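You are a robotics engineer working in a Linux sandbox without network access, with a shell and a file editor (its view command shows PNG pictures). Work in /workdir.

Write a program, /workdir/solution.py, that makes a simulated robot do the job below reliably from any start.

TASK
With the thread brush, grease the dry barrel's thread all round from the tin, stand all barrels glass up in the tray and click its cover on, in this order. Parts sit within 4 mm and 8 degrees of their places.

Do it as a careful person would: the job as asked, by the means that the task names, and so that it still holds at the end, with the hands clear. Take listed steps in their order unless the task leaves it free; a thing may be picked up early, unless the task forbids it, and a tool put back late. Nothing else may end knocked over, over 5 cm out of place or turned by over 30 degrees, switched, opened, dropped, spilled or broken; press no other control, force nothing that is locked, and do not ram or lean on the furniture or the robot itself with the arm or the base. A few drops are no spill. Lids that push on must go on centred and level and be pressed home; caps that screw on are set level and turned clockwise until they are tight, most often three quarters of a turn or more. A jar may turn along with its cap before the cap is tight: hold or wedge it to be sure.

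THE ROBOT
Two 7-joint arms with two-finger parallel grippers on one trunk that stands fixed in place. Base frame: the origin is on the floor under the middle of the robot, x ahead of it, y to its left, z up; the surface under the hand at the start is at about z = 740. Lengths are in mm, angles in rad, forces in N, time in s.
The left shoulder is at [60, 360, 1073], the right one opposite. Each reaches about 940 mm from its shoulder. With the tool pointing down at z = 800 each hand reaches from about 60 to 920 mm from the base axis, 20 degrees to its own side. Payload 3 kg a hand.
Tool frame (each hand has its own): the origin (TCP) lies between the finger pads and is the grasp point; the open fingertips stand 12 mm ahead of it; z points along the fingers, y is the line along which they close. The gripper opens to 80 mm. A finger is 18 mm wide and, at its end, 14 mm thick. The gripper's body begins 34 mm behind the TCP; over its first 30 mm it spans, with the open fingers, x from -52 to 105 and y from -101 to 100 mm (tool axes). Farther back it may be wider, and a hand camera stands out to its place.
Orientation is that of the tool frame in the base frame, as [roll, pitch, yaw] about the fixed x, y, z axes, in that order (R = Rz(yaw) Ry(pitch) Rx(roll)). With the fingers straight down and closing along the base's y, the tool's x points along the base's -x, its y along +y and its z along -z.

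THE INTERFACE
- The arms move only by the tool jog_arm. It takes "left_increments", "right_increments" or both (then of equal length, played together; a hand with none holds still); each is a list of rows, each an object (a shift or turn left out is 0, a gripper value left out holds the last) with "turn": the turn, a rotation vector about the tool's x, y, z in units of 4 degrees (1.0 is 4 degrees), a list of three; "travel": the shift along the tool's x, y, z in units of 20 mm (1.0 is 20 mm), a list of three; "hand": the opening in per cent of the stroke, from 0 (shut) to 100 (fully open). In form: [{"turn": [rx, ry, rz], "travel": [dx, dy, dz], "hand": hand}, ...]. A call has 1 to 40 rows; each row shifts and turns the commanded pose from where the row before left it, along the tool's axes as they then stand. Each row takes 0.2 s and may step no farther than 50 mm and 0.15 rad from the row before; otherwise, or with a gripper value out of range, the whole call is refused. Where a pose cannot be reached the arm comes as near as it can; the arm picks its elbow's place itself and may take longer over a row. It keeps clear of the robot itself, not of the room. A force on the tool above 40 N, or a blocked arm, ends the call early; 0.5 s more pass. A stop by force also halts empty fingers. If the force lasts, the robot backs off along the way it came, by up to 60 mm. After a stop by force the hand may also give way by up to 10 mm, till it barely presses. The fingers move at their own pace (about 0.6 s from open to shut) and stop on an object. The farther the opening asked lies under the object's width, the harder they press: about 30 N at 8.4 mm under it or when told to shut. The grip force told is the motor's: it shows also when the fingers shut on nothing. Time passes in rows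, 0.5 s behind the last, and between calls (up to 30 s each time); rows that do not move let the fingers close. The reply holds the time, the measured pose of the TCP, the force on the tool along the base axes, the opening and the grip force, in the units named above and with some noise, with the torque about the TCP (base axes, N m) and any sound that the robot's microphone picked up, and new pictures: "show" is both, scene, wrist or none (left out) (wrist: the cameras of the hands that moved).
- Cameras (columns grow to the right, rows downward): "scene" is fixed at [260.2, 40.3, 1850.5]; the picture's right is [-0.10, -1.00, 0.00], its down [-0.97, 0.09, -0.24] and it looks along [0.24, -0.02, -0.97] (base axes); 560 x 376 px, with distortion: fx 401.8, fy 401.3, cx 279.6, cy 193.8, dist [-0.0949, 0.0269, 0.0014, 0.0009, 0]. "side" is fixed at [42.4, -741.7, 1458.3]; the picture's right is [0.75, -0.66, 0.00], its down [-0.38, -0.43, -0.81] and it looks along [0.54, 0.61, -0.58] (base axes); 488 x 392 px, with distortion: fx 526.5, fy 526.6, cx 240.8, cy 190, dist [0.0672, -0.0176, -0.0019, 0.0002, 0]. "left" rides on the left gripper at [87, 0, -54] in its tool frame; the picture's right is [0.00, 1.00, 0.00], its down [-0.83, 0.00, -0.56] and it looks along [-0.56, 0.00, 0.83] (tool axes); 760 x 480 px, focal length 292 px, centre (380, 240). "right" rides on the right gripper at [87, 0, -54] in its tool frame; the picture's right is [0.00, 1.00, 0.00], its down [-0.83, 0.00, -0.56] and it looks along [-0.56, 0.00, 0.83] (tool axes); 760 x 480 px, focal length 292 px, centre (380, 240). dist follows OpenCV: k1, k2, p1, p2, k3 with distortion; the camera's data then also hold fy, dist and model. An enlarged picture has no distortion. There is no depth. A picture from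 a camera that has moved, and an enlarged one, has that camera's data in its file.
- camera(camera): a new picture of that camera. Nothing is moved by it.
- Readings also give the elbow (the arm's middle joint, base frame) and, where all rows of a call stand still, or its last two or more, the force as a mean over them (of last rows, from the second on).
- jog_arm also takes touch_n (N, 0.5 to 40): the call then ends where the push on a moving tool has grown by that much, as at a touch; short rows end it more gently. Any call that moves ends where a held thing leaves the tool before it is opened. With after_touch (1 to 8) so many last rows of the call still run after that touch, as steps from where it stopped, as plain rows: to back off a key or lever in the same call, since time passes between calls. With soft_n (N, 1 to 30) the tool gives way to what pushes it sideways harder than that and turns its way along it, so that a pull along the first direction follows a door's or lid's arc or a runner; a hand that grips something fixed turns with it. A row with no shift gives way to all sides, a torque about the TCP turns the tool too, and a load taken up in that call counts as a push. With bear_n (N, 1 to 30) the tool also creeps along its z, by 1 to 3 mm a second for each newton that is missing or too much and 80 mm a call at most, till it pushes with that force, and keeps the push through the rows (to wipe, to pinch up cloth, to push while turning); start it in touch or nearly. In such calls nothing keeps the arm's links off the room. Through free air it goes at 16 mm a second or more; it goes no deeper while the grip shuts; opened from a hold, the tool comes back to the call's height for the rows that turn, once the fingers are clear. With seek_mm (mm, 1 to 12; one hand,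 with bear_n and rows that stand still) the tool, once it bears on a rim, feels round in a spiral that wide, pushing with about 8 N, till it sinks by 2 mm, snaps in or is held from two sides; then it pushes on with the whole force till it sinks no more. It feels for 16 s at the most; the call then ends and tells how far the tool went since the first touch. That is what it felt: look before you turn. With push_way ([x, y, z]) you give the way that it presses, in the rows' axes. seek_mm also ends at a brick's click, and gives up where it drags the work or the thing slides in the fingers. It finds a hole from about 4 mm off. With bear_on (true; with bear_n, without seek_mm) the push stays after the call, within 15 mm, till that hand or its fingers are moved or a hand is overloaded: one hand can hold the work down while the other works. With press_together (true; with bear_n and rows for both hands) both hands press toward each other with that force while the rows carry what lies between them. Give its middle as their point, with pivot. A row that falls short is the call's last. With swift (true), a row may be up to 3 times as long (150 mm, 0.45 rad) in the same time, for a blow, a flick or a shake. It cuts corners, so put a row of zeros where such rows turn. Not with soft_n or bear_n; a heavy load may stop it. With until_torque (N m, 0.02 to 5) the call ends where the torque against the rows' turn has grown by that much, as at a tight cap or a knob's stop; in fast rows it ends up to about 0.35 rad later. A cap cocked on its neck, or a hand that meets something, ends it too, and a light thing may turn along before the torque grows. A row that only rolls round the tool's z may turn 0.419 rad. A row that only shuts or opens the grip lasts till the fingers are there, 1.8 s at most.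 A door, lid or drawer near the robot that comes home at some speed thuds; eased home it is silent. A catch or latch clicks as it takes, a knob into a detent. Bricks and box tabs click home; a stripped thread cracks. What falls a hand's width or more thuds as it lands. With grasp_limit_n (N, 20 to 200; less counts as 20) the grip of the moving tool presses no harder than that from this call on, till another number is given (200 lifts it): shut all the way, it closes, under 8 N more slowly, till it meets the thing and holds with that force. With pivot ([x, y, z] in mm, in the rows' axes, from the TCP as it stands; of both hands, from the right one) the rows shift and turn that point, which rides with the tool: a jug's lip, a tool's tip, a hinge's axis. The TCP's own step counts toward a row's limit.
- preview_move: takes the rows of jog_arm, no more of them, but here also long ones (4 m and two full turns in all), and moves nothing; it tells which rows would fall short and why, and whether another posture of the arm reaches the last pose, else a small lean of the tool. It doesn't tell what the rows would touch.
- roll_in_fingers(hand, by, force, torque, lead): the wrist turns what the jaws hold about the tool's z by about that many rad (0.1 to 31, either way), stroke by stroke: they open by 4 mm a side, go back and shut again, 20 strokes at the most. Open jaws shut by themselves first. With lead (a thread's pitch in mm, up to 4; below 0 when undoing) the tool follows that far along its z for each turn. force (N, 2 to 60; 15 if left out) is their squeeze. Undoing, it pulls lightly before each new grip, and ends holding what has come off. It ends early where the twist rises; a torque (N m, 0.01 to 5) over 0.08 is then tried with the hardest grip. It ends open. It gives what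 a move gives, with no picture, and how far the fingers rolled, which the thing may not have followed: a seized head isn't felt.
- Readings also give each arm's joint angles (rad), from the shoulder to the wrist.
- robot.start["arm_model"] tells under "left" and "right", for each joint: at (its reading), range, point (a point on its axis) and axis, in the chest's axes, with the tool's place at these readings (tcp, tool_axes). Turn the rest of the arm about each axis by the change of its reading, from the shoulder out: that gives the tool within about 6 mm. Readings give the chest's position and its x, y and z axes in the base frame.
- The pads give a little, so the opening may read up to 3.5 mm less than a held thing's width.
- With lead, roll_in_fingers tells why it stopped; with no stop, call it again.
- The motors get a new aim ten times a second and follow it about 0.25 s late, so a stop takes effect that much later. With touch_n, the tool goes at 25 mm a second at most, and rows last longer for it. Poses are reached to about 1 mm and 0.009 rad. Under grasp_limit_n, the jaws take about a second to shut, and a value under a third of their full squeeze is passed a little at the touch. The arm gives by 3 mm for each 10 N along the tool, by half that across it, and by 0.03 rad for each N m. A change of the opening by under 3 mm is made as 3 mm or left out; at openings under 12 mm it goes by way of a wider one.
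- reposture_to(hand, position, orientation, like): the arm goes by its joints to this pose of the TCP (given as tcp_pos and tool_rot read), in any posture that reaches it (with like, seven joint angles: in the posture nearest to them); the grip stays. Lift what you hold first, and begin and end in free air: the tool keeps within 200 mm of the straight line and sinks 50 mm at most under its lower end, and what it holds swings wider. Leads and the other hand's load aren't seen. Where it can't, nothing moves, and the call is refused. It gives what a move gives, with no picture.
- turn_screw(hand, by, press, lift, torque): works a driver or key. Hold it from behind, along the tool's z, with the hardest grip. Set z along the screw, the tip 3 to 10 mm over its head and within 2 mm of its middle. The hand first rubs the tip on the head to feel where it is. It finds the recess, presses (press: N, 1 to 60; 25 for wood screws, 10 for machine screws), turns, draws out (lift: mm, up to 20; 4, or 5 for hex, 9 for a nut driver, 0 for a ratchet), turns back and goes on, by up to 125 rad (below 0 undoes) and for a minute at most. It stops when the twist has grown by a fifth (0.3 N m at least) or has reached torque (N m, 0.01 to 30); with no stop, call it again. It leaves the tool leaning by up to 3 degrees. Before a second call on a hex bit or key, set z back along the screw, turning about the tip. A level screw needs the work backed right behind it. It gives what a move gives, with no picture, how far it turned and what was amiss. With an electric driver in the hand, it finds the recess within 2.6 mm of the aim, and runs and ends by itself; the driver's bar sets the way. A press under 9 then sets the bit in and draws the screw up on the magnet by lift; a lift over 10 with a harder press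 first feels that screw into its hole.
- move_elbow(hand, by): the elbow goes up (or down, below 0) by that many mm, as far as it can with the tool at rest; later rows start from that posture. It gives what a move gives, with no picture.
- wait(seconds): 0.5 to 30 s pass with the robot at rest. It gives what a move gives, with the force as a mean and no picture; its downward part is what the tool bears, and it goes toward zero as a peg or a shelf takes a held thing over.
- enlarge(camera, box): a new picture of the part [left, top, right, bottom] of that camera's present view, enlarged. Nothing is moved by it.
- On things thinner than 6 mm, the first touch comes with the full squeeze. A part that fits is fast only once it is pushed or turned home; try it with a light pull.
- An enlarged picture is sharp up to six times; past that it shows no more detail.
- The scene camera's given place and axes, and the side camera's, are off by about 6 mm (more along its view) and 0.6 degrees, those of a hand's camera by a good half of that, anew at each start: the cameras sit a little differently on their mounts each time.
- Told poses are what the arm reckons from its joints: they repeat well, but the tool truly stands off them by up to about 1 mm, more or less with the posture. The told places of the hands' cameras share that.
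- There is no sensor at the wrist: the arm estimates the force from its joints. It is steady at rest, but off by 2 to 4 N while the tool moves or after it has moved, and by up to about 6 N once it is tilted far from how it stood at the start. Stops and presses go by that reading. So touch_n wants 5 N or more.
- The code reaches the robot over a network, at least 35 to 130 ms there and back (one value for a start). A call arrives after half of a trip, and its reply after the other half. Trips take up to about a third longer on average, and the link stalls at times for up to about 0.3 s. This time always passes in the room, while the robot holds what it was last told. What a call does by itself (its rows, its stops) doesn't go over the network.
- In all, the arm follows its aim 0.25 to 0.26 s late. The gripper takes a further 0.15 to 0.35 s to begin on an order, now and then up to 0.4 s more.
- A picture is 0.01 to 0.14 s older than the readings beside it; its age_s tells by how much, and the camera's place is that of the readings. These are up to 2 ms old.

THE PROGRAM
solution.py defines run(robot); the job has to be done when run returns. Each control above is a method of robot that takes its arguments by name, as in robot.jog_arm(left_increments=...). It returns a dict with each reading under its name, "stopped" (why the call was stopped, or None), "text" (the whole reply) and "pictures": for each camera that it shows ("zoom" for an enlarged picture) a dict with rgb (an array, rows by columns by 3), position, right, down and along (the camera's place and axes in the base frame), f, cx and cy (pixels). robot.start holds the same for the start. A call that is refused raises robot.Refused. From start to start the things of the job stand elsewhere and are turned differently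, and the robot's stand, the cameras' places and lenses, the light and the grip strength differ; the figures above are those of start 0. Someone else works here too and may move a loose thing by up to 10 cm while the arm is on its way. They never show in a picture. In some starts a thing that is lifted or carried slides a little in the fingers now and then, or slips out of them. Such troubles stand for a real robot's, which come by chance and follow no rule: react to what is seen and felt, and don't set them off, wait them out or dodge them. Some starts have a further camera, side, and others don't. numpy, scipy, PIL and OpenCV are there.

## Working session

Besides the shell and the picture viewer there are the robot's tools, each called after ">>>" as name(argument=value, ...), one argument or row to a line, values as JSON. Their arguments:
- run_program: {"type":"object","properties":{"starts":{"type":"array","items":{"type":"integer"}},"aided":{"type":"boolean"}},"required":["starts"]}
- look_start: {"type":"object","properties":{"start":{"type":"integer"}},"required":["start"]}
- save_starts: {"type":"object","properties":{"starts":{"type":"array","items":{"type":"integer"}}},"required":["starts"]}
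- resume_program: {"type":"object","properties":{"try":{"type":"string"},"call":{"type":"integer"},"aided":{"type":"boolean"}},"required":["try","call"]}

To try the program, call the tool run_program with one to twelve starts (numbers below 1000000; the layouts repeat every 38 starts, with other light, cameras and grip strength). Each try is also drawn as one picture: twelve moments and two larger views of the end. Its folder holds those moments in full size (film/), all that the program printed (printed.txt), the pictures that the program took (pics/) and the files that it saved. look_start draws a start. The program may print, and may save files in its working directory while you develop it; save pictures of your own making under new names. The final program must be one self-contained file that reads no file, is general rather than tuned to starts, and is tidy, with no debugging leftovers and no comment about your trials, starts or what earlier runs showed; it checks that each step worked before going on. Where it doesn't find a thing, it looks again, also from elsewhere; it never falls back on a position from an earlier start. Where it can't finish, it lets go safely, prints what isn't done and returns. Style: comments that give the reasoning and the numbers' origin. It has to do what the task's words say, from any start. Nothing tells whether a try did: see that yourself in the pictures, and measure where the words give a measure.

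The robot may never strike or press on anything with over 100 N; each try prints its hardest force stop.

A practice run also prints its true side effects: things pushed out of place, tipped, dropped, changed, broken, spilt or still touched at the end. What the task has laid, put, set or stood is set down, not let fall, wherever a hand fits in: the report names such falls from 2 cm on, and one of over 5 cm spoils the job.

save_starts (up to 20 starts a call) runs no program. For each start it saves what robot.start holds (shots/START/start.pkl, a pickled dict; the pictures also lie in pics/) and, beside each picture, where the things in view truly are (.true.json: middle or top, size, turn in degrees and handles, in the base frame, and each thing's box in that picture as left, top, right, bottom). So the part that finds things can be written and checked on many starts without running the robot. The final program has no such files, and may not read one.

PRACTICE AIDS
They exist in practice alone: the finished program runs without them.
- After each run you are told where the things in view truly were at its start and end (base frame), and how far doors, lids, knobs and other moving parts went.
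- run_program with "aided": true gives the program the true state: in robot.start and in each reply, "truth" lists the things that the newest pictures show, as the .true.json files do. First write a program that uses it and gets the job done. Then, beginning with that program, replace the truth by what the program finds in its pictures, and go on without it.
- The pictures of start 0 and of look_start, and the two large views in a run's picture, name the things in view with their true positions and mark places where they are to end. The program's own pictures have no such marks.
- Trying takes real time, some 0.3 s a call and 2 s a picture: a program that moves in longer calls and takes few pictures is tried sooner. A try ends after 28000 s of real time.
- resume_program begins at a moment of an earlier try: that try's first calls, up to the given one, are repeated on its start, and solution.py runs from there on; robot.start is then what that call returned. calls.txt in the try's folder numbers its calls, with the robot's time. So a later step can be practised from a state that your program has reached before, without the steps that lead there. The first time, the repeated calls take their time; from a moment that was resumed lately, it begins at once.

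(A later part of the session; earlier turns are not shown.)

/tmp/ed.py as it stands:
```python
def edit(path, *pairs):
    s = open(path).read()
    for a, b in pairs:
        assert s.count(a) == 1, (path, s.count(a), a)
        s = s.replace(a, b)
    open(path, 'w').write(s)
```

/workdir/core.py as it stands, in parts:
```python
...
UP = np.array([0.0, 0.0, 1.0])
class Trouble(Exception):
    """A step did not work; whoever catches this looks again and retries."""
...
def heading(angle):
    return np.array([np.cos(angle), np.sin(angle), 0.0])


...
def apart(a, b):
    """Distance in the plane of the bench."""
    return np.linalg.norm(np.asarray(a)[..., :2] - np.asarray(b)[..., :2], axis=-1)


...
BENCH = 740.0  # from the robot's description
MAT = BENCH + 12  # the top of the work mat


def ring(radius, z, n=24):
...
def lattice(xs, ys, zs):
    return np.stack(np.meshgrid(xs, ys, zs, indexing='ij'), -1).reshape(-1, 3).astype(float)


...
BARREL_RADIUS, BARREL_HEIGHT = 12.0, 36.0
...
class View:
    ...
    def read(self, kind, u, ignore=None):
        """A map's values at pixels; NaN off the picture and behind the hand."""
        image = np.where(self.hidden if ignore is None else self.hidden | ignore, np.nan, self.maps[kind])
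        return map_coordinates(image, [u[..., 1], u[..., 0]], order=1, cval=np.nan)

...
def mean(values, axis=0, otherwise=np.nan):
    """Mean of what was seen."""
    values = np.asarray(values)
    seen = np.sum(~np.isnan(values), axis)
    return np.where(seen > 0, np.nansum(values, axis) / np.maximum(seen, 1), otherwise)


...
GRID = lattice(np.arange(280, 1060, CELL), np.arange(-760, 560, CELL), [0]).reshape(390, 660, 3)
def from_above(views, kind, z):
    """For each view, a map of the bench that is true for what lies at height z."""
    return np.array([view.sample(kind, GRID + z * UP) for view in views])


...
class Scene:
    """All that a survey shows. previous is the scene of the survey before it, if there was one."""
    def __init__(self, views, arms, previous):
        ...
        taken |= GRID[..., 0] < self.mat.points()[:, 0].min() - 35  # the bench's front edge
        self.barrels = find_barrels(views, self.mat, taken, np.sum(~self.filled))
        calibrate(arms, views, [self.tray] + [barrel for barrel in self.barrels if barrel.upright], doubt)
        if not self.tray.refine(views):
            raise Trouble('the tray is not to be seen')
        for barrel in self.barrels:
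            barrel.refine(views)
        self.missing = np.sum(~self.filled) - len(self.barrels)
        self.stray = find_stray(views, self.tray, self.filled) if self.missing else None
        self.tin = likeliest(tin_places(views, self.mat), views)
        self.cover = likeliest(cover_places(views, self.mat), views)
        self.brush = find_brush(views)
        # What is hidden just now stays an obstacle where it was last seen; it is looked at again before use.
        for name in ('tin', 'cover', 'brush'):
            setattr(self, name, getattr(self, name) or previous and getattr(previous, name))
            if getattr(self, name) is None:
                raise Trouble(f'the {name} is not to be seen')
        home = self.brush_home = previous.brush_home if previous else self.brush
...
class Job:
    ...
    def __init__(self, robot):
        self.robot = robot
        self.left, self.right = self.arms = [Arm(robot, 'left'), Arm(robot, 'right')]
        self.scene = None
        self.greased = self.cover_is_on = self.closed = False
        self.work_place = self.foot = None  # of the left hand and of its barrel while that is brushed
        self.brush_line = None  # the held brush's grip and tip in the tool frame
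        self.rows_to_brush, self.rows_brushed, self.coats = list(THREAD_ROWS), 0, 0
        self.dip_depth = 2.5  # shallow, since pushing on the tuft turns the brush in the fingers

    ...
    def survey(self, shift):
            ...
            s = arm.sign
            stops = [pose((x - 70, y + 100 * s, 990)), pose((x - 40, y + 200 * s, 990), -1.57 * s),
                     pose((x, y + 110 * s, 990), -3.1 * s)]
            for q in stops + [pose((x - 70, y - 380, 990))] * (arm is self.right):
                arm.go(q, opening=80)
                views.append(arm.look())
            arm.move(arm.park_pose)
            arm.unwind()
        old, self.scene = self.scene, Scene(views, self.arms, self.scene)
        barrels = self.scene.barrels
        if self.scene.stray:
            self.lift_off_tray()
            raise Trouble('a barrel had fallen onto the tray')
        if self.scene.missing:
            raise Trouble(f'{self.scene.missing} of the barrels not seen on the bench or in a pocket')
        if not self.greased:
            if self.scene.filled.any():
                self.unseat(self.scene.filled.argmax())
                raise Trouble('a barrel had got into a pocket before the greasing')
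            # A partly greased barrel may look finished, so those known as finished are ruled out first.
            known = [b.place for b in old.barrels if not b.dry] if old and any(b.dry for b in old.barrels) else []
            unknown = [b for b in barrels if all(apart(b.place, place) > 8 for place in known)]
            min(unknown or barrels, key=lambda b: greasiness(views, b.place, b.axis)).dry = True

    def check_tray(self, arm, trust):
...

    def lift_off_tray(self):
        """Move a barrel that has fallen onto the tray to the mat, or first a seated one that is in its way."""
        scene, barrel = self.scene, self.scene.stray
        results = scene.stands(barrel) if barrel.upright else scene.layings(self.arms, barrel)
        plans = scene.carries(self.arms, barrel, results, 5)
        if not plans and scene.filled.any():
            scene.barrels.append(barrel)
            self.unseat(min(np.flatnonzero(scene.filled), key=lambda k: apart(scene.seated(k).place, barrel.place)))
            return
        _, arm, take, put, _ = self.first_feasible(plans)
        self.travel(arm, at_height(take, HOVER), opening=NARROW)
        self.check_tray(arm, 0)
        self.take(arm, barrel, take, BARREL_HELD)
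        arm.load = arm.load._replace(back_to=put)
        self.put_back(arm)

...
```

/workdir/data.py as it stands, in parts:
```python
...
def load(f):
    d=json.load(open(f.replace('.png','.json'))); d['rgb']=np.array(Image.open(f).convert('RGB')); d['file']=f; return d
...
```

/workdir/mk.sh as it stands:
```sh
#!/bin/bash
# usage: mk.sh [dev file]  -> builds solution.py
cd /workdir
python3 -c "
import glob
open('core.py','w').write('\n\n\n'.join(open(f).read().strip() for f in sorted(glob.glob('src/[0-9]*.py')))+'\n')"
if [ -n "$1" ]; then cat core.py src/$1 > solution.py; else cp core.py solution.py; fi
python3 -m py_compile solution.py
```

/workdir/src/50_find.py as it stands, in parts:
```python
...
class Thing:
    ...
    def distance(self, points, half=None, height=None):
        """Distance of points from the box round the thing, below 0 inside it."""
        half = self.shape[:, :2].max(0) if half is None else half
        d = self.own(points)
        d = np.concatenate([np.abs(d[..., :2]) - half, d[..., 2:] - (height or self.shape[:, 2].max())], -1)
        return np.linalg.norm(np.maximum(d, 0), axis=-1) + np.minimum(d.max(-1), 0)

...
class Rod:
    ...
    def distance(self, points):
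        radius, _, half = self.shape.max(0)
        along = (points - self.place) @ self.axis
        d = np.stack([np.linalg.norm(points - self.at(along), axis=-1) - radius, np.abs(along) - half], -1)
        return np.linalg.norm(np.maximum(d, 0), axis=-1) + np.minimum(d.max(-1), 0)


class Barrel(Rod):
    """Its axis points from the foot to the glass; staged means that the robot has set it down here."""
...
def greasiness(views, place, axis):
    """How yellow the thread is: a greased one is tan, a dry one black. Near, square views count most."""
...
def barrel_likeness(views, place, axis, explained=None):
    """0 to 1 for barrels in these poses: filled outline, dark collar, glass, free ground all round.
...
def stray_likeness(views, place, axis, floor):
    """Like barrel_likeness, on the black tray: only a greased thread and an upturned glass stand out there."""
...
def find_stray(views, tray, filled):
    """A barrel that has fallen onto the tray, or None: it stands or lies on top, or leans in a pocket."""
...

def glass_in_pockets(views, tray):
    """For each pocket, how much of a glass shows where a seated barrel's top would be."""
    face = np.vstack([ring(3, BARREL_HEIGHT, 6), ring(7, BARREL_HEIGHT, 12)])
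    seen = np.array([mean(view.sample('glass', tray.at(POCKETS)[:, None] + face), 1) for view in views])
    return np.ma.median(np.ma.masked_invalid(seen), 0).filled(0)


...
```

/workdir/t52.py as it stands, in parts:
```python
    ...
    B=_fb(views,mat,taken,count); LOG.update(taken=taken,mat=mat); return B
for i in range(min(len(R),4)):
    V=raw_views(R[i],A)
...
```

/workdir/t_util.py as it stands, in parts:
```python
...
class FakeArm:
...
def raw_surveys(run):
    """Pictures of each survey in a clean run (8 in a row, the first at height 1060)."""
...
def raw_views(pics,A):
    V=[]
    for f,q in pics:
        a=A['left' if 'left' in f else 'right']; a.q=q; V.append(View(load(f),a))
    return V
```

```bash
cd /workdir && sed -i 's/^for i in range(min(len(R),4)):/import t_util; t_util.find_barrels=find_barrels\nfor i in range(min(len(R),4)):/' t52.py && (ls -d runs/098_start279 runs/09{7,8}_* | awk '!s[$0]++' | OMP_NUM_THREADS=1 OPENBLAS_NUM_THREADS=1 timeout 560 xargs -P 2 -n1 python3 t52.py) > /tmp/t52.txt 2>&1; head -70 /tmp/t52.txt | cut -c1-230
```

```text
097_start258 0 miss 0 n 6550 up 0.20@816,90 ly0 0.31@524,320 st0 0.33@624,-92 sum0 0.49@888,-12 ly4 0.31@524,148 st4 0.30@800,-224 sum4 0.36@628,-208 lying []
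097_start259 0 miss 0 n 6402 up 0.22@738,134 ly0 0.38@420,368 st0 0.33@524,-40 sum0 0.44@524,-40 ly4 0.43@872,72 st4 0.29@632,-148 sum4 0.48@872,72 lying []
097_start258 1 miss 0 n 7089 up 0.22@814,126 ly0 0.33@520,-128 st0 0.32@892,-188 sum0 0.51@888,-12 ly4 0.30@912,-4 st4 0.29@800,-224 sum4 0.38@888,-16 lying []
097_start260 0 miss 0 n 6196 up 0.25@592,184 ly0 0.36@372,180 st0 0.32@476,-156 sum0 0.47@476,-156 ly4 0.40@372,384 st4 0.32@556,-196 sum4 0.45@784,140 lying []
097_start260 1 miss 0 n 6854 up 0.22@592,184 ly0 0.37@372,360 st0 0.33@560,-188 sum0 0.47@476,-156 ly4 0.41@784,140 st4 0.31@560,-192 sum4 0.46@784,140 lying []
097_start261 0 miss 0 n 6635 up 0.27@692,-12 ly0 0.32@372,-220 st0 0.36@476,-304 sum0 0.47@476,-308 ly4 0.37@804,24 st4 0.33@640,-308 sum4 0.42@476,-304 lying []
097_start262 0 miss 0 n 7011 up 0.26@692,190 ly0 0.41@372,416 st0 0.35@476,-104 sum0 0.49@476,-104 ly4 0.43@840,84 st4 0.33@476,-104 sum4 0.50@844,84 lying []
097_start261 1 miss 0 n 6936 up 0.26@664,-8 ly0 0.31@372,100 st0 0.35@476,-308 sum0 0.47@476,-308 ly4 0.32@388,-196 st4 0.35@476,-304 sum4 0.45@476,-304 lying []
097_start262 1 miss 0 n 6405 up 0.25@532,-138 ly0 0.39@372,416 st0 0.35@476,-104 sum0 0.50@476,-104 ly4 0.41@840,80 st4 0.32@580,-140 sum4 0.47@840,84 lying []
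097_start261 2 miss 0 n 6291 up 0.25@660,-6 ly0 0.30@372,-224 st0 0.33@476,-308 sum0 0.47@476,-308 ly4 0.30@800,28 st4 0.35@476,-308 sum4 0.45@476,-308 lying []
097_start262 2 miss 0 n 6469 up 0.22@532,-134 ly0 0.40@372,412 st0 0.36@476,-104 sum0 0.51@476,-104 ly4 0.44@840,80 st4 0.32@580,-140 sum4 0.50@840,80 lying []
097_start261 3 miss 0 n 6667 up 0.27@584,34 ly0 0.33@372,-496 st0 0.35@640,-296 sum0 0.45@476,-308 ly4 0.35@372,-492 st4 0.33@640,-308 sum4 0.39@476,-304 lying []
097_start263 0 miss 0 n 6261 up 0.22@740,36 ly0 0.33@424,276 st0 0.31@692,-248 sum0 0.40@524,-252 ly4 0.40@856,40 st4 0.28@696,-252 sum4 0.45@856,36 lying [(834, 82, 752)]
097_start264 0 miss 0 n 6030 up 0.34@494,-190 ly0 0.46@324,384 st0 0.33@692,16 sum0 0.48@324,384 ly4 0.45@328,380 st4 0.31@688,36 sum4 0.46@328,380 lying []
097_start265 0 miss 0 n 5635 up 0.24@640,190 ly0 0.45@332,420 st0 0.35@424,-104 sum0 0.49@424,-104 ly4 0.45@788,116 st4 0.32@520,-148 sum4 0.53@788,116 lying []
097_start266 0 miss 0 n 5459 up 0.24@496,-186 ly0 0.36@324,364 st0 0.33@692,16 sum0 0.44@428,-156 ly4 0.43@772,204 st4 0.30@688,36 sum4 0.52@772,200 lying []
097_start265 1 miss 0 n 6052 up 0.21@590,232 ly0 0.45@328,420 st0 0.40@424,-104 sum0 0.53@424,-104 ly4 0.44@788,120 st4 0.32@424,-104 sum4 0.50@788,120 lying []
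097_start265 2 miss 0 n 6212 up 0.25@640,192 ly0 0.40@328,436 st0 0.39@424,-104 sum0 0.54@424,-104 ly4 0.49@788,116 st4 0.33@424,-104 sum4 0.56@788,116 lying []
097_start266 1 miss 0 n 5388 up 0.24@502,-194 ly0 0.37@324,396 st0 0.35@424,-156 sum0 0.46@424,-156 ly4 0.42@772,200 st4 0.30@424,-156 sum4 0.51@772,200 lying []
097_start267 0 miss 0 n 3961 up 0.20@792,38 ly0 0.35@472,288 st0 0.30@656,-232 sum0 0.45@572,-232 ly4 0.35@888,-56 st4 0.27@576,-256 sum4 0.40@888,-56 lying []
097_start266 2 miss 0 n 5242 up 0.35@518,-200 ly0 0.35@420,-136 st0 0.32@692,-132 sum0 0.45@428,-156 ly4 0.40@772,204 st4 0.31@684,-136 sum4 0.49@772,204 lying []
097_start267 1 miss 0 n 3587 up 0.20@762,48 ly0 0.31@572,-236 st0 0.32@676,-192 sum0 0.43@572,-232 ly4 0.35@888,-56 st4 0.29@836,112 sum4 0.39@888,-52 lying []
097_start266 3 miss 0 n 5307 up 0.30@522,-194 ly0 0.38@772,200 st0 0.35@424,-156 sum0 0.46@424,-156 ly4 0.42@772,200 st4 0.31@424,-156 sum4 0.49@772,200 lying []
097_start267 2 miss 0 n 4491 up 0.21@764,78 ly0 0.37@472,-164 st0 0.33@840,116 sum0 0.47@576,-144 ly4 0.36@888,-56 st4 0.31@576,-144 sum4 0.45@576,-144 lying []
097_start268 0 miss 0 n 5815 up 0.24@660,-178 ly0 0.48@916,356 st0 0.33@660,-184 sum0 0.55@916,356 ly4 0.45@912,352 st4 0.32@668,-168 sum4 0.50@912,352 lying []
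097_start267 3 miss 0 n 3864 up 0.17@654,82 ly0 0.33@472,-180 st0 0.32@668,-184 sum0 0.45@572,-232 ly4 0.35@888,-56 st4 0.27@668,-184 sum4 0.40@888,-56 lying []
097_start268 1 miss 0 n 5674 up 0.26@742,142 ly0 0.49@916,352 st0 0.33@660,-148 sum0 0.55@916,352 ly4 0.47@912,348 st4 0.32@520,0 sum4 0.52@912,348 lying []
097_start269 0 miss 0 n 8144 up 0.25@690,40 ly0 0.36@372,264 st0 0.34@476,-260 sum0 0.45@476,-256 ly4 0.36@376,-436 st4 0.31@476,-256 sum4 0.40@476,-256 lying []
097_start268 2 miss 0 n 5843 up 0.27@718,180 ly0 0.39@428,448 st0 0.33@660,-184 sum0 0.42@424,436 ly4 0.39@428,444 st4 0.30@788,-140 sum4 0.43@896,344 lying []
098_start270 0 miss 0 n 8656 up 0.27@608,-358 ly0 0.40@368,240 st0 0.33@740,-284 sum0 0.44@476,-308 ly4 0.40@372,236 st4 0.32@476,-304 sum4 0.43@476,-304 lying [(588, 183, 752)]
098_start271 0 miss 0 n 6205 up 0.24@794,230 ly0 0.36@908,220 st0 0.30@840,-84 sum0 0.47@908,216 ly4 0.42@908,216 st4 0.31@836,268 sum4 0.53@908,220 lying [(889, 194, 752)]
098_start270 1 miss 0 n 8573 up 0.20@606,-360 ly0 0.41@368,212 st0 0.34@740,-288 sum0 0.45@368,212 ly4 0.40@368,212 st4 0.31@736,-296 sum4 0.44@368,208 lying [(588, 183, 752)]
098_start271 1 miss 0 n 5255 up 0.25@766,230 ly0 0.33@908,220 st0 0.33@840,264 sum0 0.44@908,216 ly4 0.42@908,220 st4 0.31@836,268 sum4 0.53@908,220 lying [(890, 194, 752)]
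098_start271 2 miss 0 n 5921 up 0.23@766,230 ly0 0.38@844,72 st0 0.34@844,72 sum0 0.53@844,72 ly4 0.36@908,220 st4 0.33@836,88 sum4 0.42@908,220 lying []
098_start272 0 miss 0 n 4598 up 0.22@638,-162 ly0 0.37@472,364 st0 0.35@576,-156 sum0 0.49@576,-156 ly4 0.39@892,92 st4 0.31@660,-156 sum4 0.45@892,92 lying []
098_start273 0 miss 0 n 6669 up 0.25@536,-230 ly0 0.42@368,320 st0 0.34@556,-252 sum0 0.47@476,-204 ly4 0.37@792,44 st4 0.33@564,-240 sum4 0.44@476,-204 lying []
098_start272 1 miss 0 n 5411 up 0.21@610,-156 ly0 0.36@572,-136 st0 0.34@576,-160 sum0 0.49@576,-156 ly4 0.38@892,88 st4 0.32@576,-156 sum4 0.45@576,-156 lying []
098_start273 1 miss 0 n 6111 up 0.32@444,-428 ly0 0.34@372,400 st0 0.34@556,-252 sum0 0.48@476,-204 ly4 0.35@788,40 st4 0.33@476,-204 sum4 0.47@476,-204 lying []
098_start272 2 miss 0 n 5173 up 0.24@760,146 ly0 0.38@472,452 st0 0.32@640,-180 sum0 0.42@564,-156 ly4 0.34@472,448 st4 0.29@836,-140 sum4 0.38@568,-152 lying []
098_start272 3 miss 0 n 5120 up 0.25@750,122 ly0 0.40@752,120 st0 0.33@648,-176 sum0 0.45@572,-136 ly4 0.41@752,120 st4 0.30@660,-156 sum4 0.45@752,120 lying []
098_start274 0 miss 0 n 6016 up 0.28@692,190 ly0 0.46@376,420 st0 0.33@476,-104 sum0 0.48@372,416 ly4 0.46@816,232 st4 0.29@736,-88 sum4 0.54@816,232 lying []
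098_start275 0 miss 0 n 6190 up 0.28@684,48 ly0 0.41@420,280 st0 0.33@524,-256 sum0 0.45@420,280 ly4 0.40@852,-28 st4 0.32@612,-280 sum4 0.46@852,-28 lying []
098_start276 0 miss 0 n 7793 up 0.23@712,148 ly0 0.42@420,400 st0 0.34@788,224 sum0 0.48@420,396 ly4 0.39@428,452 st4 0.29@784,220 sum4 0.41@420,400 lying []
098_start276 1 miss 0 n 7579 up 0.21@744,140 ly0 0.39@424,444 st0 0.32@788,224 sum0 0.45@424,448 ly4 0.39@428,456 st4 0.31@528,-156 sum4 0.41@844,144 lying []
098_start277 0 miss 0 n 5329 up 0.29@604,-196 ly0 0.48@372,380 st0 0.33@476,-156 sum0 0.51@372,380 ly4 0.43@380,448 st4 0.31@628,-196 sum4 0.47@372,384 lying []
098_start277 1 miss 0 n 5239 up 0.24@604,-196 ly0 0.47@372,372 st0 0.34@476,-156 sum0 0.50@372,372 ly4 0.43@380,444 st4 0.32@628,-180 sum4 0.47@372,380 lying []
098_start278 0 miss 0 n 6498 up 0.24@614,128 ly0 0.34@320,-136 st0 0.33@424,-204 sum0 0.44@424,-204 ly4 0.31@320,-136 st4 0.29@424,-204 sum4 0.40@428,-204 lying []
098_start279 0 miss 0 n 6065 up 0.22@494,-230 ly0 0.45@752,80 st0 0.35@508,-252 sum0 0.50@752,80 ly4 0.50@752,72 st4 0.34@508,-256 sum4 0.58@752,72 lying []
098_start278 1 miss 0 n 6288 up 0.23@538,-236 ly0 0.33@320,-132 st0 0.32@532,-224 sum0 0.44@428,-204 ly4 0.34@320,288 st4 0.31@428,-204 sum4 0.43@428,-204 lying []
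098_start279 1 miss 0 n 6345 up 0.28@468,-268 ly0 0.38@420,-184 st0 0.35@508,-240 sum0 0.58@692,-180 ly4 0.43@748,84 st4 0.35@508,-252 sum4 0.49@748,84 lying []
098_start280 0 miss 0 n 3633 up 0.23@794,230 ly0 0.35@572,-84 st0 0.33@652,-136 sum0 0.46@576,-104 ly4 0.48@912,56 st4 0.31@660,-116 sum4 0.56@912,56 lying [(883, 187, 752)]
098_start279 2 miss 1 n 6335 up 0.21@496,-230 ly0 0.56@496,132 st0 0.46@500,128 sum0 0.95@496,132 ly4 0.51@500,128 st4 0.62@508,128 sum4 1.10@500,128 lying []
098_start281 0 miss 0 n 5326 up 0.22@818,144 ly0 0.34@912,76 st0 0.34@720,-184 sum0 0.45@888,36 ly4 0.40@932,8 st4 0.33@720,-180 sum4 0.48@888,36 lying []
098_start279 3 miss 1 n 6468 up 0.28@470,-268 ly0 0.55@496,132 st0 0.47@500,128 sum0 0.96@496,132 ly4 0.44@500,132 st4 0.63@508,128 sum4 1.00@500,128 lying []
```

```bash
cd /workdir && cmp solution.py runs/098_start279/solution.py && echo "solution.py is the run 098 build"; diff -rq src /tmp/src_097 | head; tail -8 /tmp/t52.txt | cut -c1-220; f=$(ls shots/*/pics/000_scene.true.json | head -1); python3 -c "
import json,sys
d=json.load(open('$f'))
d=d if isinstance(d,list) else d.get('things',d)
for t in d: print({k:v for k,v in t.items() if k!='box'})" | cut -c1-220; cat cd.sh src/dev_sv.py; head -12 runs/098_start279/calls.txt
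```

```text
solution.py is the run 098 build
098_start278 0 miss 0 n 6498 up 0.24@614,128 ly0 0.34@320,-136 st0 0.33@424,-204 sum0 0.44@424,-204 ly4 0.31@320,-136 st4 0.29@424,-204 sum4 0.40@428,-204 lying []
098_start279 0 miss 0 n 6065 up 0.22@494,-230 ly0 0.45@752,80 st0 0.35@508,-252 sum0 0.50@752,80 ly4 0.50@752,72 st4 0.34@508,-256 sum4 0.58@752,72 lying []
098_start278 1 miss 0 n 6288 up 0.23@538,-236 ly0 0.33@320,-132 st0 0.32@532,-224 sum0 0.44@428,-204 ly4 0.34@320,288 st4 0.31@428,-204 sum4 0.43@428,-204 lying []
098_start279 1 miss 0 n 6345 up 0.28@468,-268 ly0 0.38@420,-184 st0 0.35@508,-240 sum0 0.58@692,-180 ly4 0.43@748,84 st4 0.35@508,-252 sum4 0.49@748,84 lying []
098_start280 0 miss 0 n 3633 up 0.23@794,230 ly0 0.35@572,-84 st0 0.33@652,-136 sum0 0.46@576,-104 ly4 0.48@912,56 st4 0.31@660,-116 sum4 0.56@912,56 lying [(883, 187, 752)]
098_start279 2 miss 1 n 6335 up 0.21@496,-230 ly0 0.56@496,132 st0 0.46@500,128 sum0 0.95@496,132 ly4 0.51@500,128 st4 0.62@508,128 sum4 1.10@500,128 lying []
098_start281 0 miss 0 n 5326 up 0.22@818,144 ly0 0.34@912,76 st0 0.34@720,-184 sum0 0.45@888,36 ly4 0.40@932,8 st4 0.33@720,-180 sum4 0.48@888,36 lying []
098_start279 3 miss 1 n 6468 up 0.28@470,-268 ly0 0.55@496,132 st0 0.47@500,128 sum0 0.96@496,132 ly4 0.44@500,132 st4 0.63@508,128 sum4 1.00@500,128 lying []
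{'name': 'thread brush', 'centre': [420.0, -95.0, 774.0], 'size': [210.0, 9.0, 8.0], 'yaw': 90.0, 'tilt': 0, 'foot_top_z': [769.0, 779.0]}
{'name': 'dry barrel', 'centre': [692.0, -39.0, 770.0], 'size': [24.0, 24.0, 36.0], 'yaw': -128.0, 'tilt': 0, 'foot_top_z': [752.0, 788.0]}
{'name': 'small blister tray', 'centre': [590.0, -45.0, 763.0], 'size': [188.0, 98.0, 22.0], 'yaw': -90.0, 'tilt': 0, 'foot_top_z': [752.0, 774.0]}
{'name': 'finished barrel', 'centre': [427.0, 76.0, 770.0], 'size': [24.0, 24.0, 36.0], 'yaw': 19.0, 'tilt': 0, 'foot_top_z': [752.0, 788.0]}
{'name': 'finished barrel', 'centre': [493.0, 280.0, 770.0], 'size': [24.0, 24.0, 36.0], 'yaw': -170.0, 'tilt': 0, 'foot_top_z': [752.0, 788.0]}
{'name': 'finished barrel', 'centre': [499.0, 26.0, 770.0], 'size': [24.0, 24.0, 36.0], 'yaw': -10.0, 'tilt': 0, 'foot_top_z': [752.0, 788.0]}
{'name': 'finished barrel', 'centre': [677.0, 278.0, 770.0], 'size': [24.0, 24.0, 36.0], 'yaw': -40.0, 'tilt': 0, 'foot_top_z': [752.0, 788.0]}
{'name': 'finished barrel', 'centre': [476.0, -104.0, 770.0], 'size': [24.0, 24.0, 36.0], 'yaw': -99.0, 'tilt': 0, 'foot_top_z': [752.0, 788.0]}
{'name': 'finished barrel', 'centre': [708.0, 184.0, 770.0], 'size': [24.0, 24.0, 36.0], 'yaw': -34.0, 'tilt': 0, 'foot_top_z': [752.0, 788.0]}
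{'name': 'finished barrel', 'centre': [586.0, 253.0, 770.0], 'size': [24.0, 24.0, 36.0], 'yaw': -30.0, 'tilt': 0, 'foot_top_z': [752.0, 788.0]}
{'name': 'small clear cover', 'centre': [575.0, -422.0, 762.0], 'size': [195.0, 105.0, 45.0], 'yaw': 80.0, 'tilt': 0, 'foot_top_z': [740.0, 785.0]}
{'name': 'grease tin', 'centre': [517.0, -193.0, 762.0], 'size': [61.0, 61.0, 20.0], 'yaw': -81.0, 'tilt': 0, 'foot_top_z': [752.0, 772.0]}
{'name': 'lot hole plate', 'centre': [575.0, 165.0, 754.0], 'size': [103.0, 205.0, 4.0], 'yaw': -94.0, 'tilt': 0, 'foot_top_z': [752.0, 756.0]}
{'name': 'tray leaflet', 'centre': [860.0, 80.0, 873.0], 'size': [420.0, 193.0, 265.0], 'yaw': -96.0, 'tilt': 0, 'foot_top_z': [740.0, 1005.0]}
cd /workdir; cat src/dev_log.py src/dev_c3.py src/dev_cd.py | sed "s/FRACTIONS/$1/; s/= PAT$/= $2/" > src/dev_tmp.py && ./mk.sh dev_tmp.py

def _run(robot):
    job = Job(robot); job.greased = True
    for shift in (0, 20, -20):
        try:
            job.survey(shift)
            print(shift, 'ok', job.scene.tray.place, job.scene.filled, [(b.place.round(1), b.axis.round(2)) for b in job.scene.barrels])
        except Trouble as e:
            print(shift, e)
1 2.4 s jog_arm
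2 3.3 s jog_arm
3 6.1 s jog_arm
4 7.2 s jog_arm
5 8.5 s reposture_to
6 11.8 s jog_arm
7 11.9 s camera
8 13.5 s jog_arm
9 13.5 s camera
10 16.7 s jog_arm
11 16.8 s camera
12 19.8 s jog_arm
```

```bash
cd /workdir && stat -c '%y %n' runs/097_start258/solution.py runs/097_start269/film.png runs/098_start270/solution.py runs/098_start270/film.png runs/098_start281/film.png; cp solution.py /tmp/solution_098.py && cat > /tmp/e1.py <<'EOF'
import sys; sys.path.insert(0,'/tmp')
from ed import edit
edit('src/30_shapes.py',
("MAT = BENCH + 12  # the top of the work mat\n",
 "MAT = BENCH + 12  # the top of the work mat\nPLATE = MAT + 4  # the top of the black hole plate that lies on it\n"))
edit('src/50_find.py',
("def glass_in_pockets(views, tray):",
'''def find_on_plate(views, mat, taken, others):
    """A greased barrel that lies on the hole plate, or None. Its thread makes up for its poor outline there.

    The two likenesses add up to 1 or more for such a barrel, and to about 0.6 at the most for anything else."""
    def best_of(spots, angles):
        places, axis = np.repeat(spots, len(angles), 0), np.tile([heading(a) for a in angles], (len(spots), 1))
        scores = barrel_likeness(views, places, axis) + stray_likeness(views, places, axis, PLATE)
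        best = scores.argmax()
        return places[best], angles[best % len(angles)], scores[best]
    height = PLATE + BARREL_RADIUS
    open_cells = (mean(from_above(views, 'thing', height), 0, 0.0) > 0.7) & (mat.distance(GRID) < 0) & ~taken
    for barrel in others:
        open_cells &= barrel.distance(GRID + height * UP) > BARREL_RADIUS
    place, angle, _ = best_of(GRID[::2, ::2][open_cells[::2, ::2]] + height * UP, np.arange(16) * np.pi / 8)
    near = np.arange(-3, 3.1)
    place, angle, score = best_of(place + lattice(near, near, [0]), angle + 0.07 * near)
    return Barrel(place, heading(angle)) if score > 0.8 else None


def glass_in_pockets(views, tray):'''))
edit('src/60_scene.py',
("        self.stray = find_stray(views, self.tray, self.filled) if self.missing else None\n",
 "        self.stray = None\n        if self.missing:\n"
 "            self.stray = find_on_plate(views, self.mat, taken, self.barrels) or find_stray(views, self.tray, self.filled)\n"))
edit('src/70_job.py',
("        self.greased = self.cover_is_on = self.closed = False\n",
 "        self.greased = self.cover_is_on = self.closed = False\n        self.finished = []  # the barrels that are known not to be the dry one\n"),
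("        old, self.scene = self.scene, Scene(views, self.arms, self.scene)\n","        self.scene = Scene(views, self.arms, self.scene)\n"),
("            self.lift_off_tray()\n            raise Trouble('a barrel had fallen onto the tray')",
 "            self.lift_stray()\n            raise Trouble('a barrel had fallen onto the tray or the hole plate')"),
("""            known = [b.place for b in old.barrels if not b.dry] if old and any(b.dry for b in old.barrels) else []
            unknown = [b for b in barrels if all(apart(b.place, place) > 8 for place in known)]
            min(unknown or barrels, key=lambda b: greasiness(views, b.place, b.axis)).dry = True
""","""            unknown = [b for b in barrels if all(apart(b.place, known.place) > 8 for known in self.finished)]
            min(unknown or barrels, key=lambda b: greasiness(views, b.place, b.axis)).dry = True
            self.finished = [b for b in barrels if not b.dry]
"""),
('''    def lift_off_tray(self):
        """Move a barrel that has fallen onto the tray to the mat, or first a seated one that is in its way."""''',
'''    def lift_stray(self):
        """Move a barrel that has fallen onto tray or plate to the mat, or first a seated one that is in its way."""'''),
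("False\n        self.lift_off_tray()","False\n        self.lift_stray()"))
EOF
python3 /tmp/e1.py && sed -i 's/            self.stray = find_on_plate(views, self.mat, taken, self.barrels) or find_stray(views, self.tray, self.filled)/            self.stray = (find_stray(views, self.tray, self.filled)\n                          or find_on_plate(views, self.mat, taken, self.barrels))/' src/60_scene.py && ./mk.sh && grep -n lift_off_tray solution.py; awk 'length>120' solution.py; cat > t53.py <<'EOF'
from t_util import *
import sys,time,t_util,inspect
run=sys.argv[1]; idx=eval(sys.argv[2]) if len(sys.argv)>2 else [0]
src=open('core.py').read(); a=src.index('def find_on_plate'); b=src.index('def glass_in_pockets')
exec(src[a:b].replace('def find_on_plate','def probe').replace('return Barrel(place, heading(angle)) if score > 0.8 else None','return place.round(), round(angle,2), round(score,2)'),t_util.__dict__)
A={h:FakeArm(h) for h in('left','right')}; R=raw_surveys(run); S=None
_fb=t_util.find_barrels; LOG={}
def fb(views,mat,taken,count): LOG.update(taken=taken,mat=mat); return _fb(views,mat,taken,count)
t_util.find_barrels=fb
for i in idx:
    V=raw_views(R[i],A); S=Scene(V,list(A.values()),S); t0=time.time()
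    print(run[5:],i,'miss',S.missing,'stray',S.stray and (S.stray.place.round(),S.stray.axis.round(2)),'probe',t_util.probe(V,LOG['mat'],LOG['taken'],S.barrels),round(time.time()-t0,1),flush=True)
EOF
export OMP_NUM_THREADS=1 OPENBLAS_NUM_THREADS=1; (timeout 80 python3 t53.py runs/098_start279 '[0,1,2,3,4]' &  for s in 270 273 276 280; do timeout 20 python3 t53.py runs/098_start$s; done; wait)
```

```text
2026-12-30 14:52:57.768014078 +0000 runs/097_start258/solution.py
1970-01-01 00:00:00.000000000 +0000 runs/097_start269/film.png
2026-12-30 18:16:36.456495846 +0000 runs/098_start270/solution.py
1970-01-01 00:00:00.000000000 +0000 runs/098_start270/film.png
1970-01-01 00:00:00.000000000 +0000 runs/098_start281/film.png
098_start279 0 miss 0 stray None probe (array([ 688., -187.,  768.]), np.float64(1.32), np.float64(0.53)) 1.4
098_start279 1 miss 0 stray None probe (array([ 687., -183.,  768.]), np.float64(1.36), np.float64(0.65)) 1.4
098_start279 2 miss 1 stray (array([498., 129., 768.]), array([-1.  , -0.07,  0.  ])) probe (array([498., 129., 768.]), np.float64(3.21), np.float64(1.31)) 1.5
098_start280 0 miss 0 stray None probe (array([ 576., -104.,  768.]), np.float64(3.14), np.float64(0.47)) 1.3
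```

```bash
cd /workdir && md5sum solution.py /tmp/solution_098.py && diff /tmp/solution_098.py solution.py; ls runs | tail -3
```

```text
0f38b56d5a250e02791705ffa2f8361a  solution.py
da42da5bef2d345c785c0a1f90ea7561  /tmp/solution_098.py
256a257
> PLATE = MAT + 4  # the top of the black hole plate that lies on it
843a845,863
> def find_on_plate(views, mat, taken, others):
>     """A greased barrel that lies on the hole plate, or None. Its thread makes up for its poor outline there.
> 
>     The two likenesses add up to 1 or more for such a barrel, and to about 0.6 at the most for anything else."""
>     def best_of(spots, angles):
>         places, axis = np.repeat(spots, len(angles), 0), np.tile([heading(a) for a in angles], (len(spots), 1))
>         scores = barrel_likeness(views, places, axis) + stray_likeness(views, places, axis, PLATE)
>         best = scores.argmax()
>         return places[best], angles[best % len(angles)], scores[best]
>     height = PLATE + BARREL_RADIUS
>     open_cells = (mean(from_above(views, 'thing', height), 0, 0.0) > 0.7) & (mat.distance(GRID) < 0) & ~taken
>     for barrel in others:
>         open_cells &= barrel.distance(GRID + height * UP) > BARREL_RADIUS
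>     place, angle, _ = best_of(GRID[::2, ::2][open_cells[::2, ::2]] + height * UP, np.arange(16) * np.pi / 8)
>     near = np.arange(-3, 3.1)
>     place, angle, score = best_of(place + lattice(near, near, [0]), angle + 0.07 * near)
>     return Barrel(place, heading(angle)) if score > 0.8 else None
> 
> 
1023c1043,1046
<         self.stray = find_stray(views, self.tray, self.filled) if self.missing else None
---
>         self.stray = None
>         if self.missing:
>             self.stray = (find_stray(views, self.tray, self.filled)
>                           or find_on_plate(views, self.mat, taken, self.barrels))
1269a1293
>         self.finished = []  # the barrels that are known not to be the dry one
1390c1414
<         old, self.scene = self.scene, Scene(views, self.arms, self.scene)
---
>         self.scene = Scene(views, self.arms, self.scene)
1393,1394c1417,1418
<             self.lift_off_tray()
<             raise Trouble('a barrel had fallen onto the tray')
---
>             self.lift_stray()
>             raise Trouble('a barrel had fallen onto the tray or the hole plate')
1402,1403c1426
<             known = [b.place for b in old.barrels if not b.dry] if old and any(b.dry for b in old.barrels) else []
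<             unknown = [b for b in barrels if all(apart(b.place, place) > 8 for place in known)]
---
>             unknown = [b for b in barrels if all(apart(b.place, known.place) > 8 for known in self.finished)]
1404a1428
>             self.finished = [b for b in barrels if not b.dry]
1454,1455c1478,1479
<     def lift_off_tray(self):
<         """Move a barrel that has fallen onto the tray to the mat, or first a seated one that is in its way."""
---
>     def lift_stray(self):
>         """Move a barrel that has fallen onto tray or plate to the mat, or first a seated one that is in its way."""
1472c1496
<         self.lift_off_tray()
---
>         self.lift_stray()
098_start279
098_start280
098_start281
```

```bash
cd /workdir && sed -i 's/add up to 1 or more for such a barrel, and to about 0.6 at the most for anything else/add up to over 1 for such a barrel, and to under 0.7 for anything else/' src/50_find.py && ./mk.sh dev_c3.py && tail -8 solution.py
```

```text
            with suppress(*setbacks):
                job.let_go(arm)
    print('Not done: ' + ', '.join(job.undone()) if job.undone() else 'The job is done.')

_init0=Job.__init__
def init0(self,robot):
    _init0(self,robot); self.greased=True
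Job.__init__=init0
```

>>> resume_program(
  try="098_start279",
  call=228,
)

```text
start 279: the program ran to its end; ended at 997 s after 250 calls; force stops 0; side effects: none; picture: runs/099_start279/film.png
truly, at the start (base frame, mm): thread brush middle [420.0, -145.0, 774.0], turned 90.0 degrees; dry barrel middle [365.0, -140.0, 770.0], turned 4.0 degrees; small blister tray middle [560.0, -86.0, 763.0], turned -92.0 degrees; finished barrel middle [608.0, 188.0, 770.0], turned 62.0 degrees; finished barrel middle [675.0, -164.0, 770.0], turned 110.0 degrees; finished barrel middle [398.0, 206.0, 770.0], turned -63.0 degrees; finished barrel middle [474.0, -12.0, 770.0], turned 47.0 degrees; finished barrel middle [401.0, 27.0, 770.0], turned -86.0 degrees; finished barrel middle [430.0, 89.0, 770.0], turned 67.0 degrees; finished barrel middle [639.0, -222.0, 770.0], turned 178.0 degrees; small clear cover middle [563.0, -421.0, 762.0], turned 177.0 degrees; grease tin middle [482.0, -250.0, 762.0], turned -91.0 degrees; lot hole plate middle [544.0, 91.0, 754.0], turned -95.0 degrees; tray leaflet middle [857.0, -26.0, 873.0], turned -86.0 degrees
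truly, at the end (base frame, mm): thread brush middle [420.0, -143.0, 774.0], turned 90.0 degrees; finished barrel middle [583.0, -152.0, 774.0], turned 35.0 degrees; small blister tray middle [561.0, -84.0, 763.0], turned -92.0 degrees; finished barrel middle [537.0, -105.0, 774.0], turned 105.0 degrees; finished barrel middle [585.0, -16.0, 774.0], turned -88.0 degrees; finished barrel middle [584.0, -106.0, 774.0], turned 3.0 degrees; finished barrel middle [586.0, -61.0, 774.0], turned -81.0 degrees; finished barrel middle [540.0, -15.0, 774.0], turned 16.0 degrees; finished barrel middle [539.0, -60.0, 774.0], turned 174.0 degrees; dry barrel middle [536.0, -150.0, 774.0], turned 117.0 degrees; small clear cover middle [561.0, -84.0, 790.0], turned -92.0 degrees; grease tin middle [482.0, -250.0, 762.0], turned -91.0 degrees
Starting over from a fresh look: a barrel had fallen onto the tray or the hole plate
Starting over from a fresh look: the left arm did not get there (stopped in row 6 (left hand): the held thing left the tool; the commanded pose is now the measured one)
The job is done.
```

```bash
cd /workdir && ./mk.sh && cmp solution.py core.py && md5sum solution.py && tail -3 solution.py && awk 'length>120' solution.py | wc -l && rm -rf /tmp/src_100 && cp -r src /tmp/src_100
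```

```text
276e929d170e9c2b2d0c0cb7b9b2301b  solution.py
            with suppress(*setbacks):
                job.let_go(arm)
    print('Not done: ' + ', '.join(job.undone()) if job.undone() else 'The job is done.')
0
```

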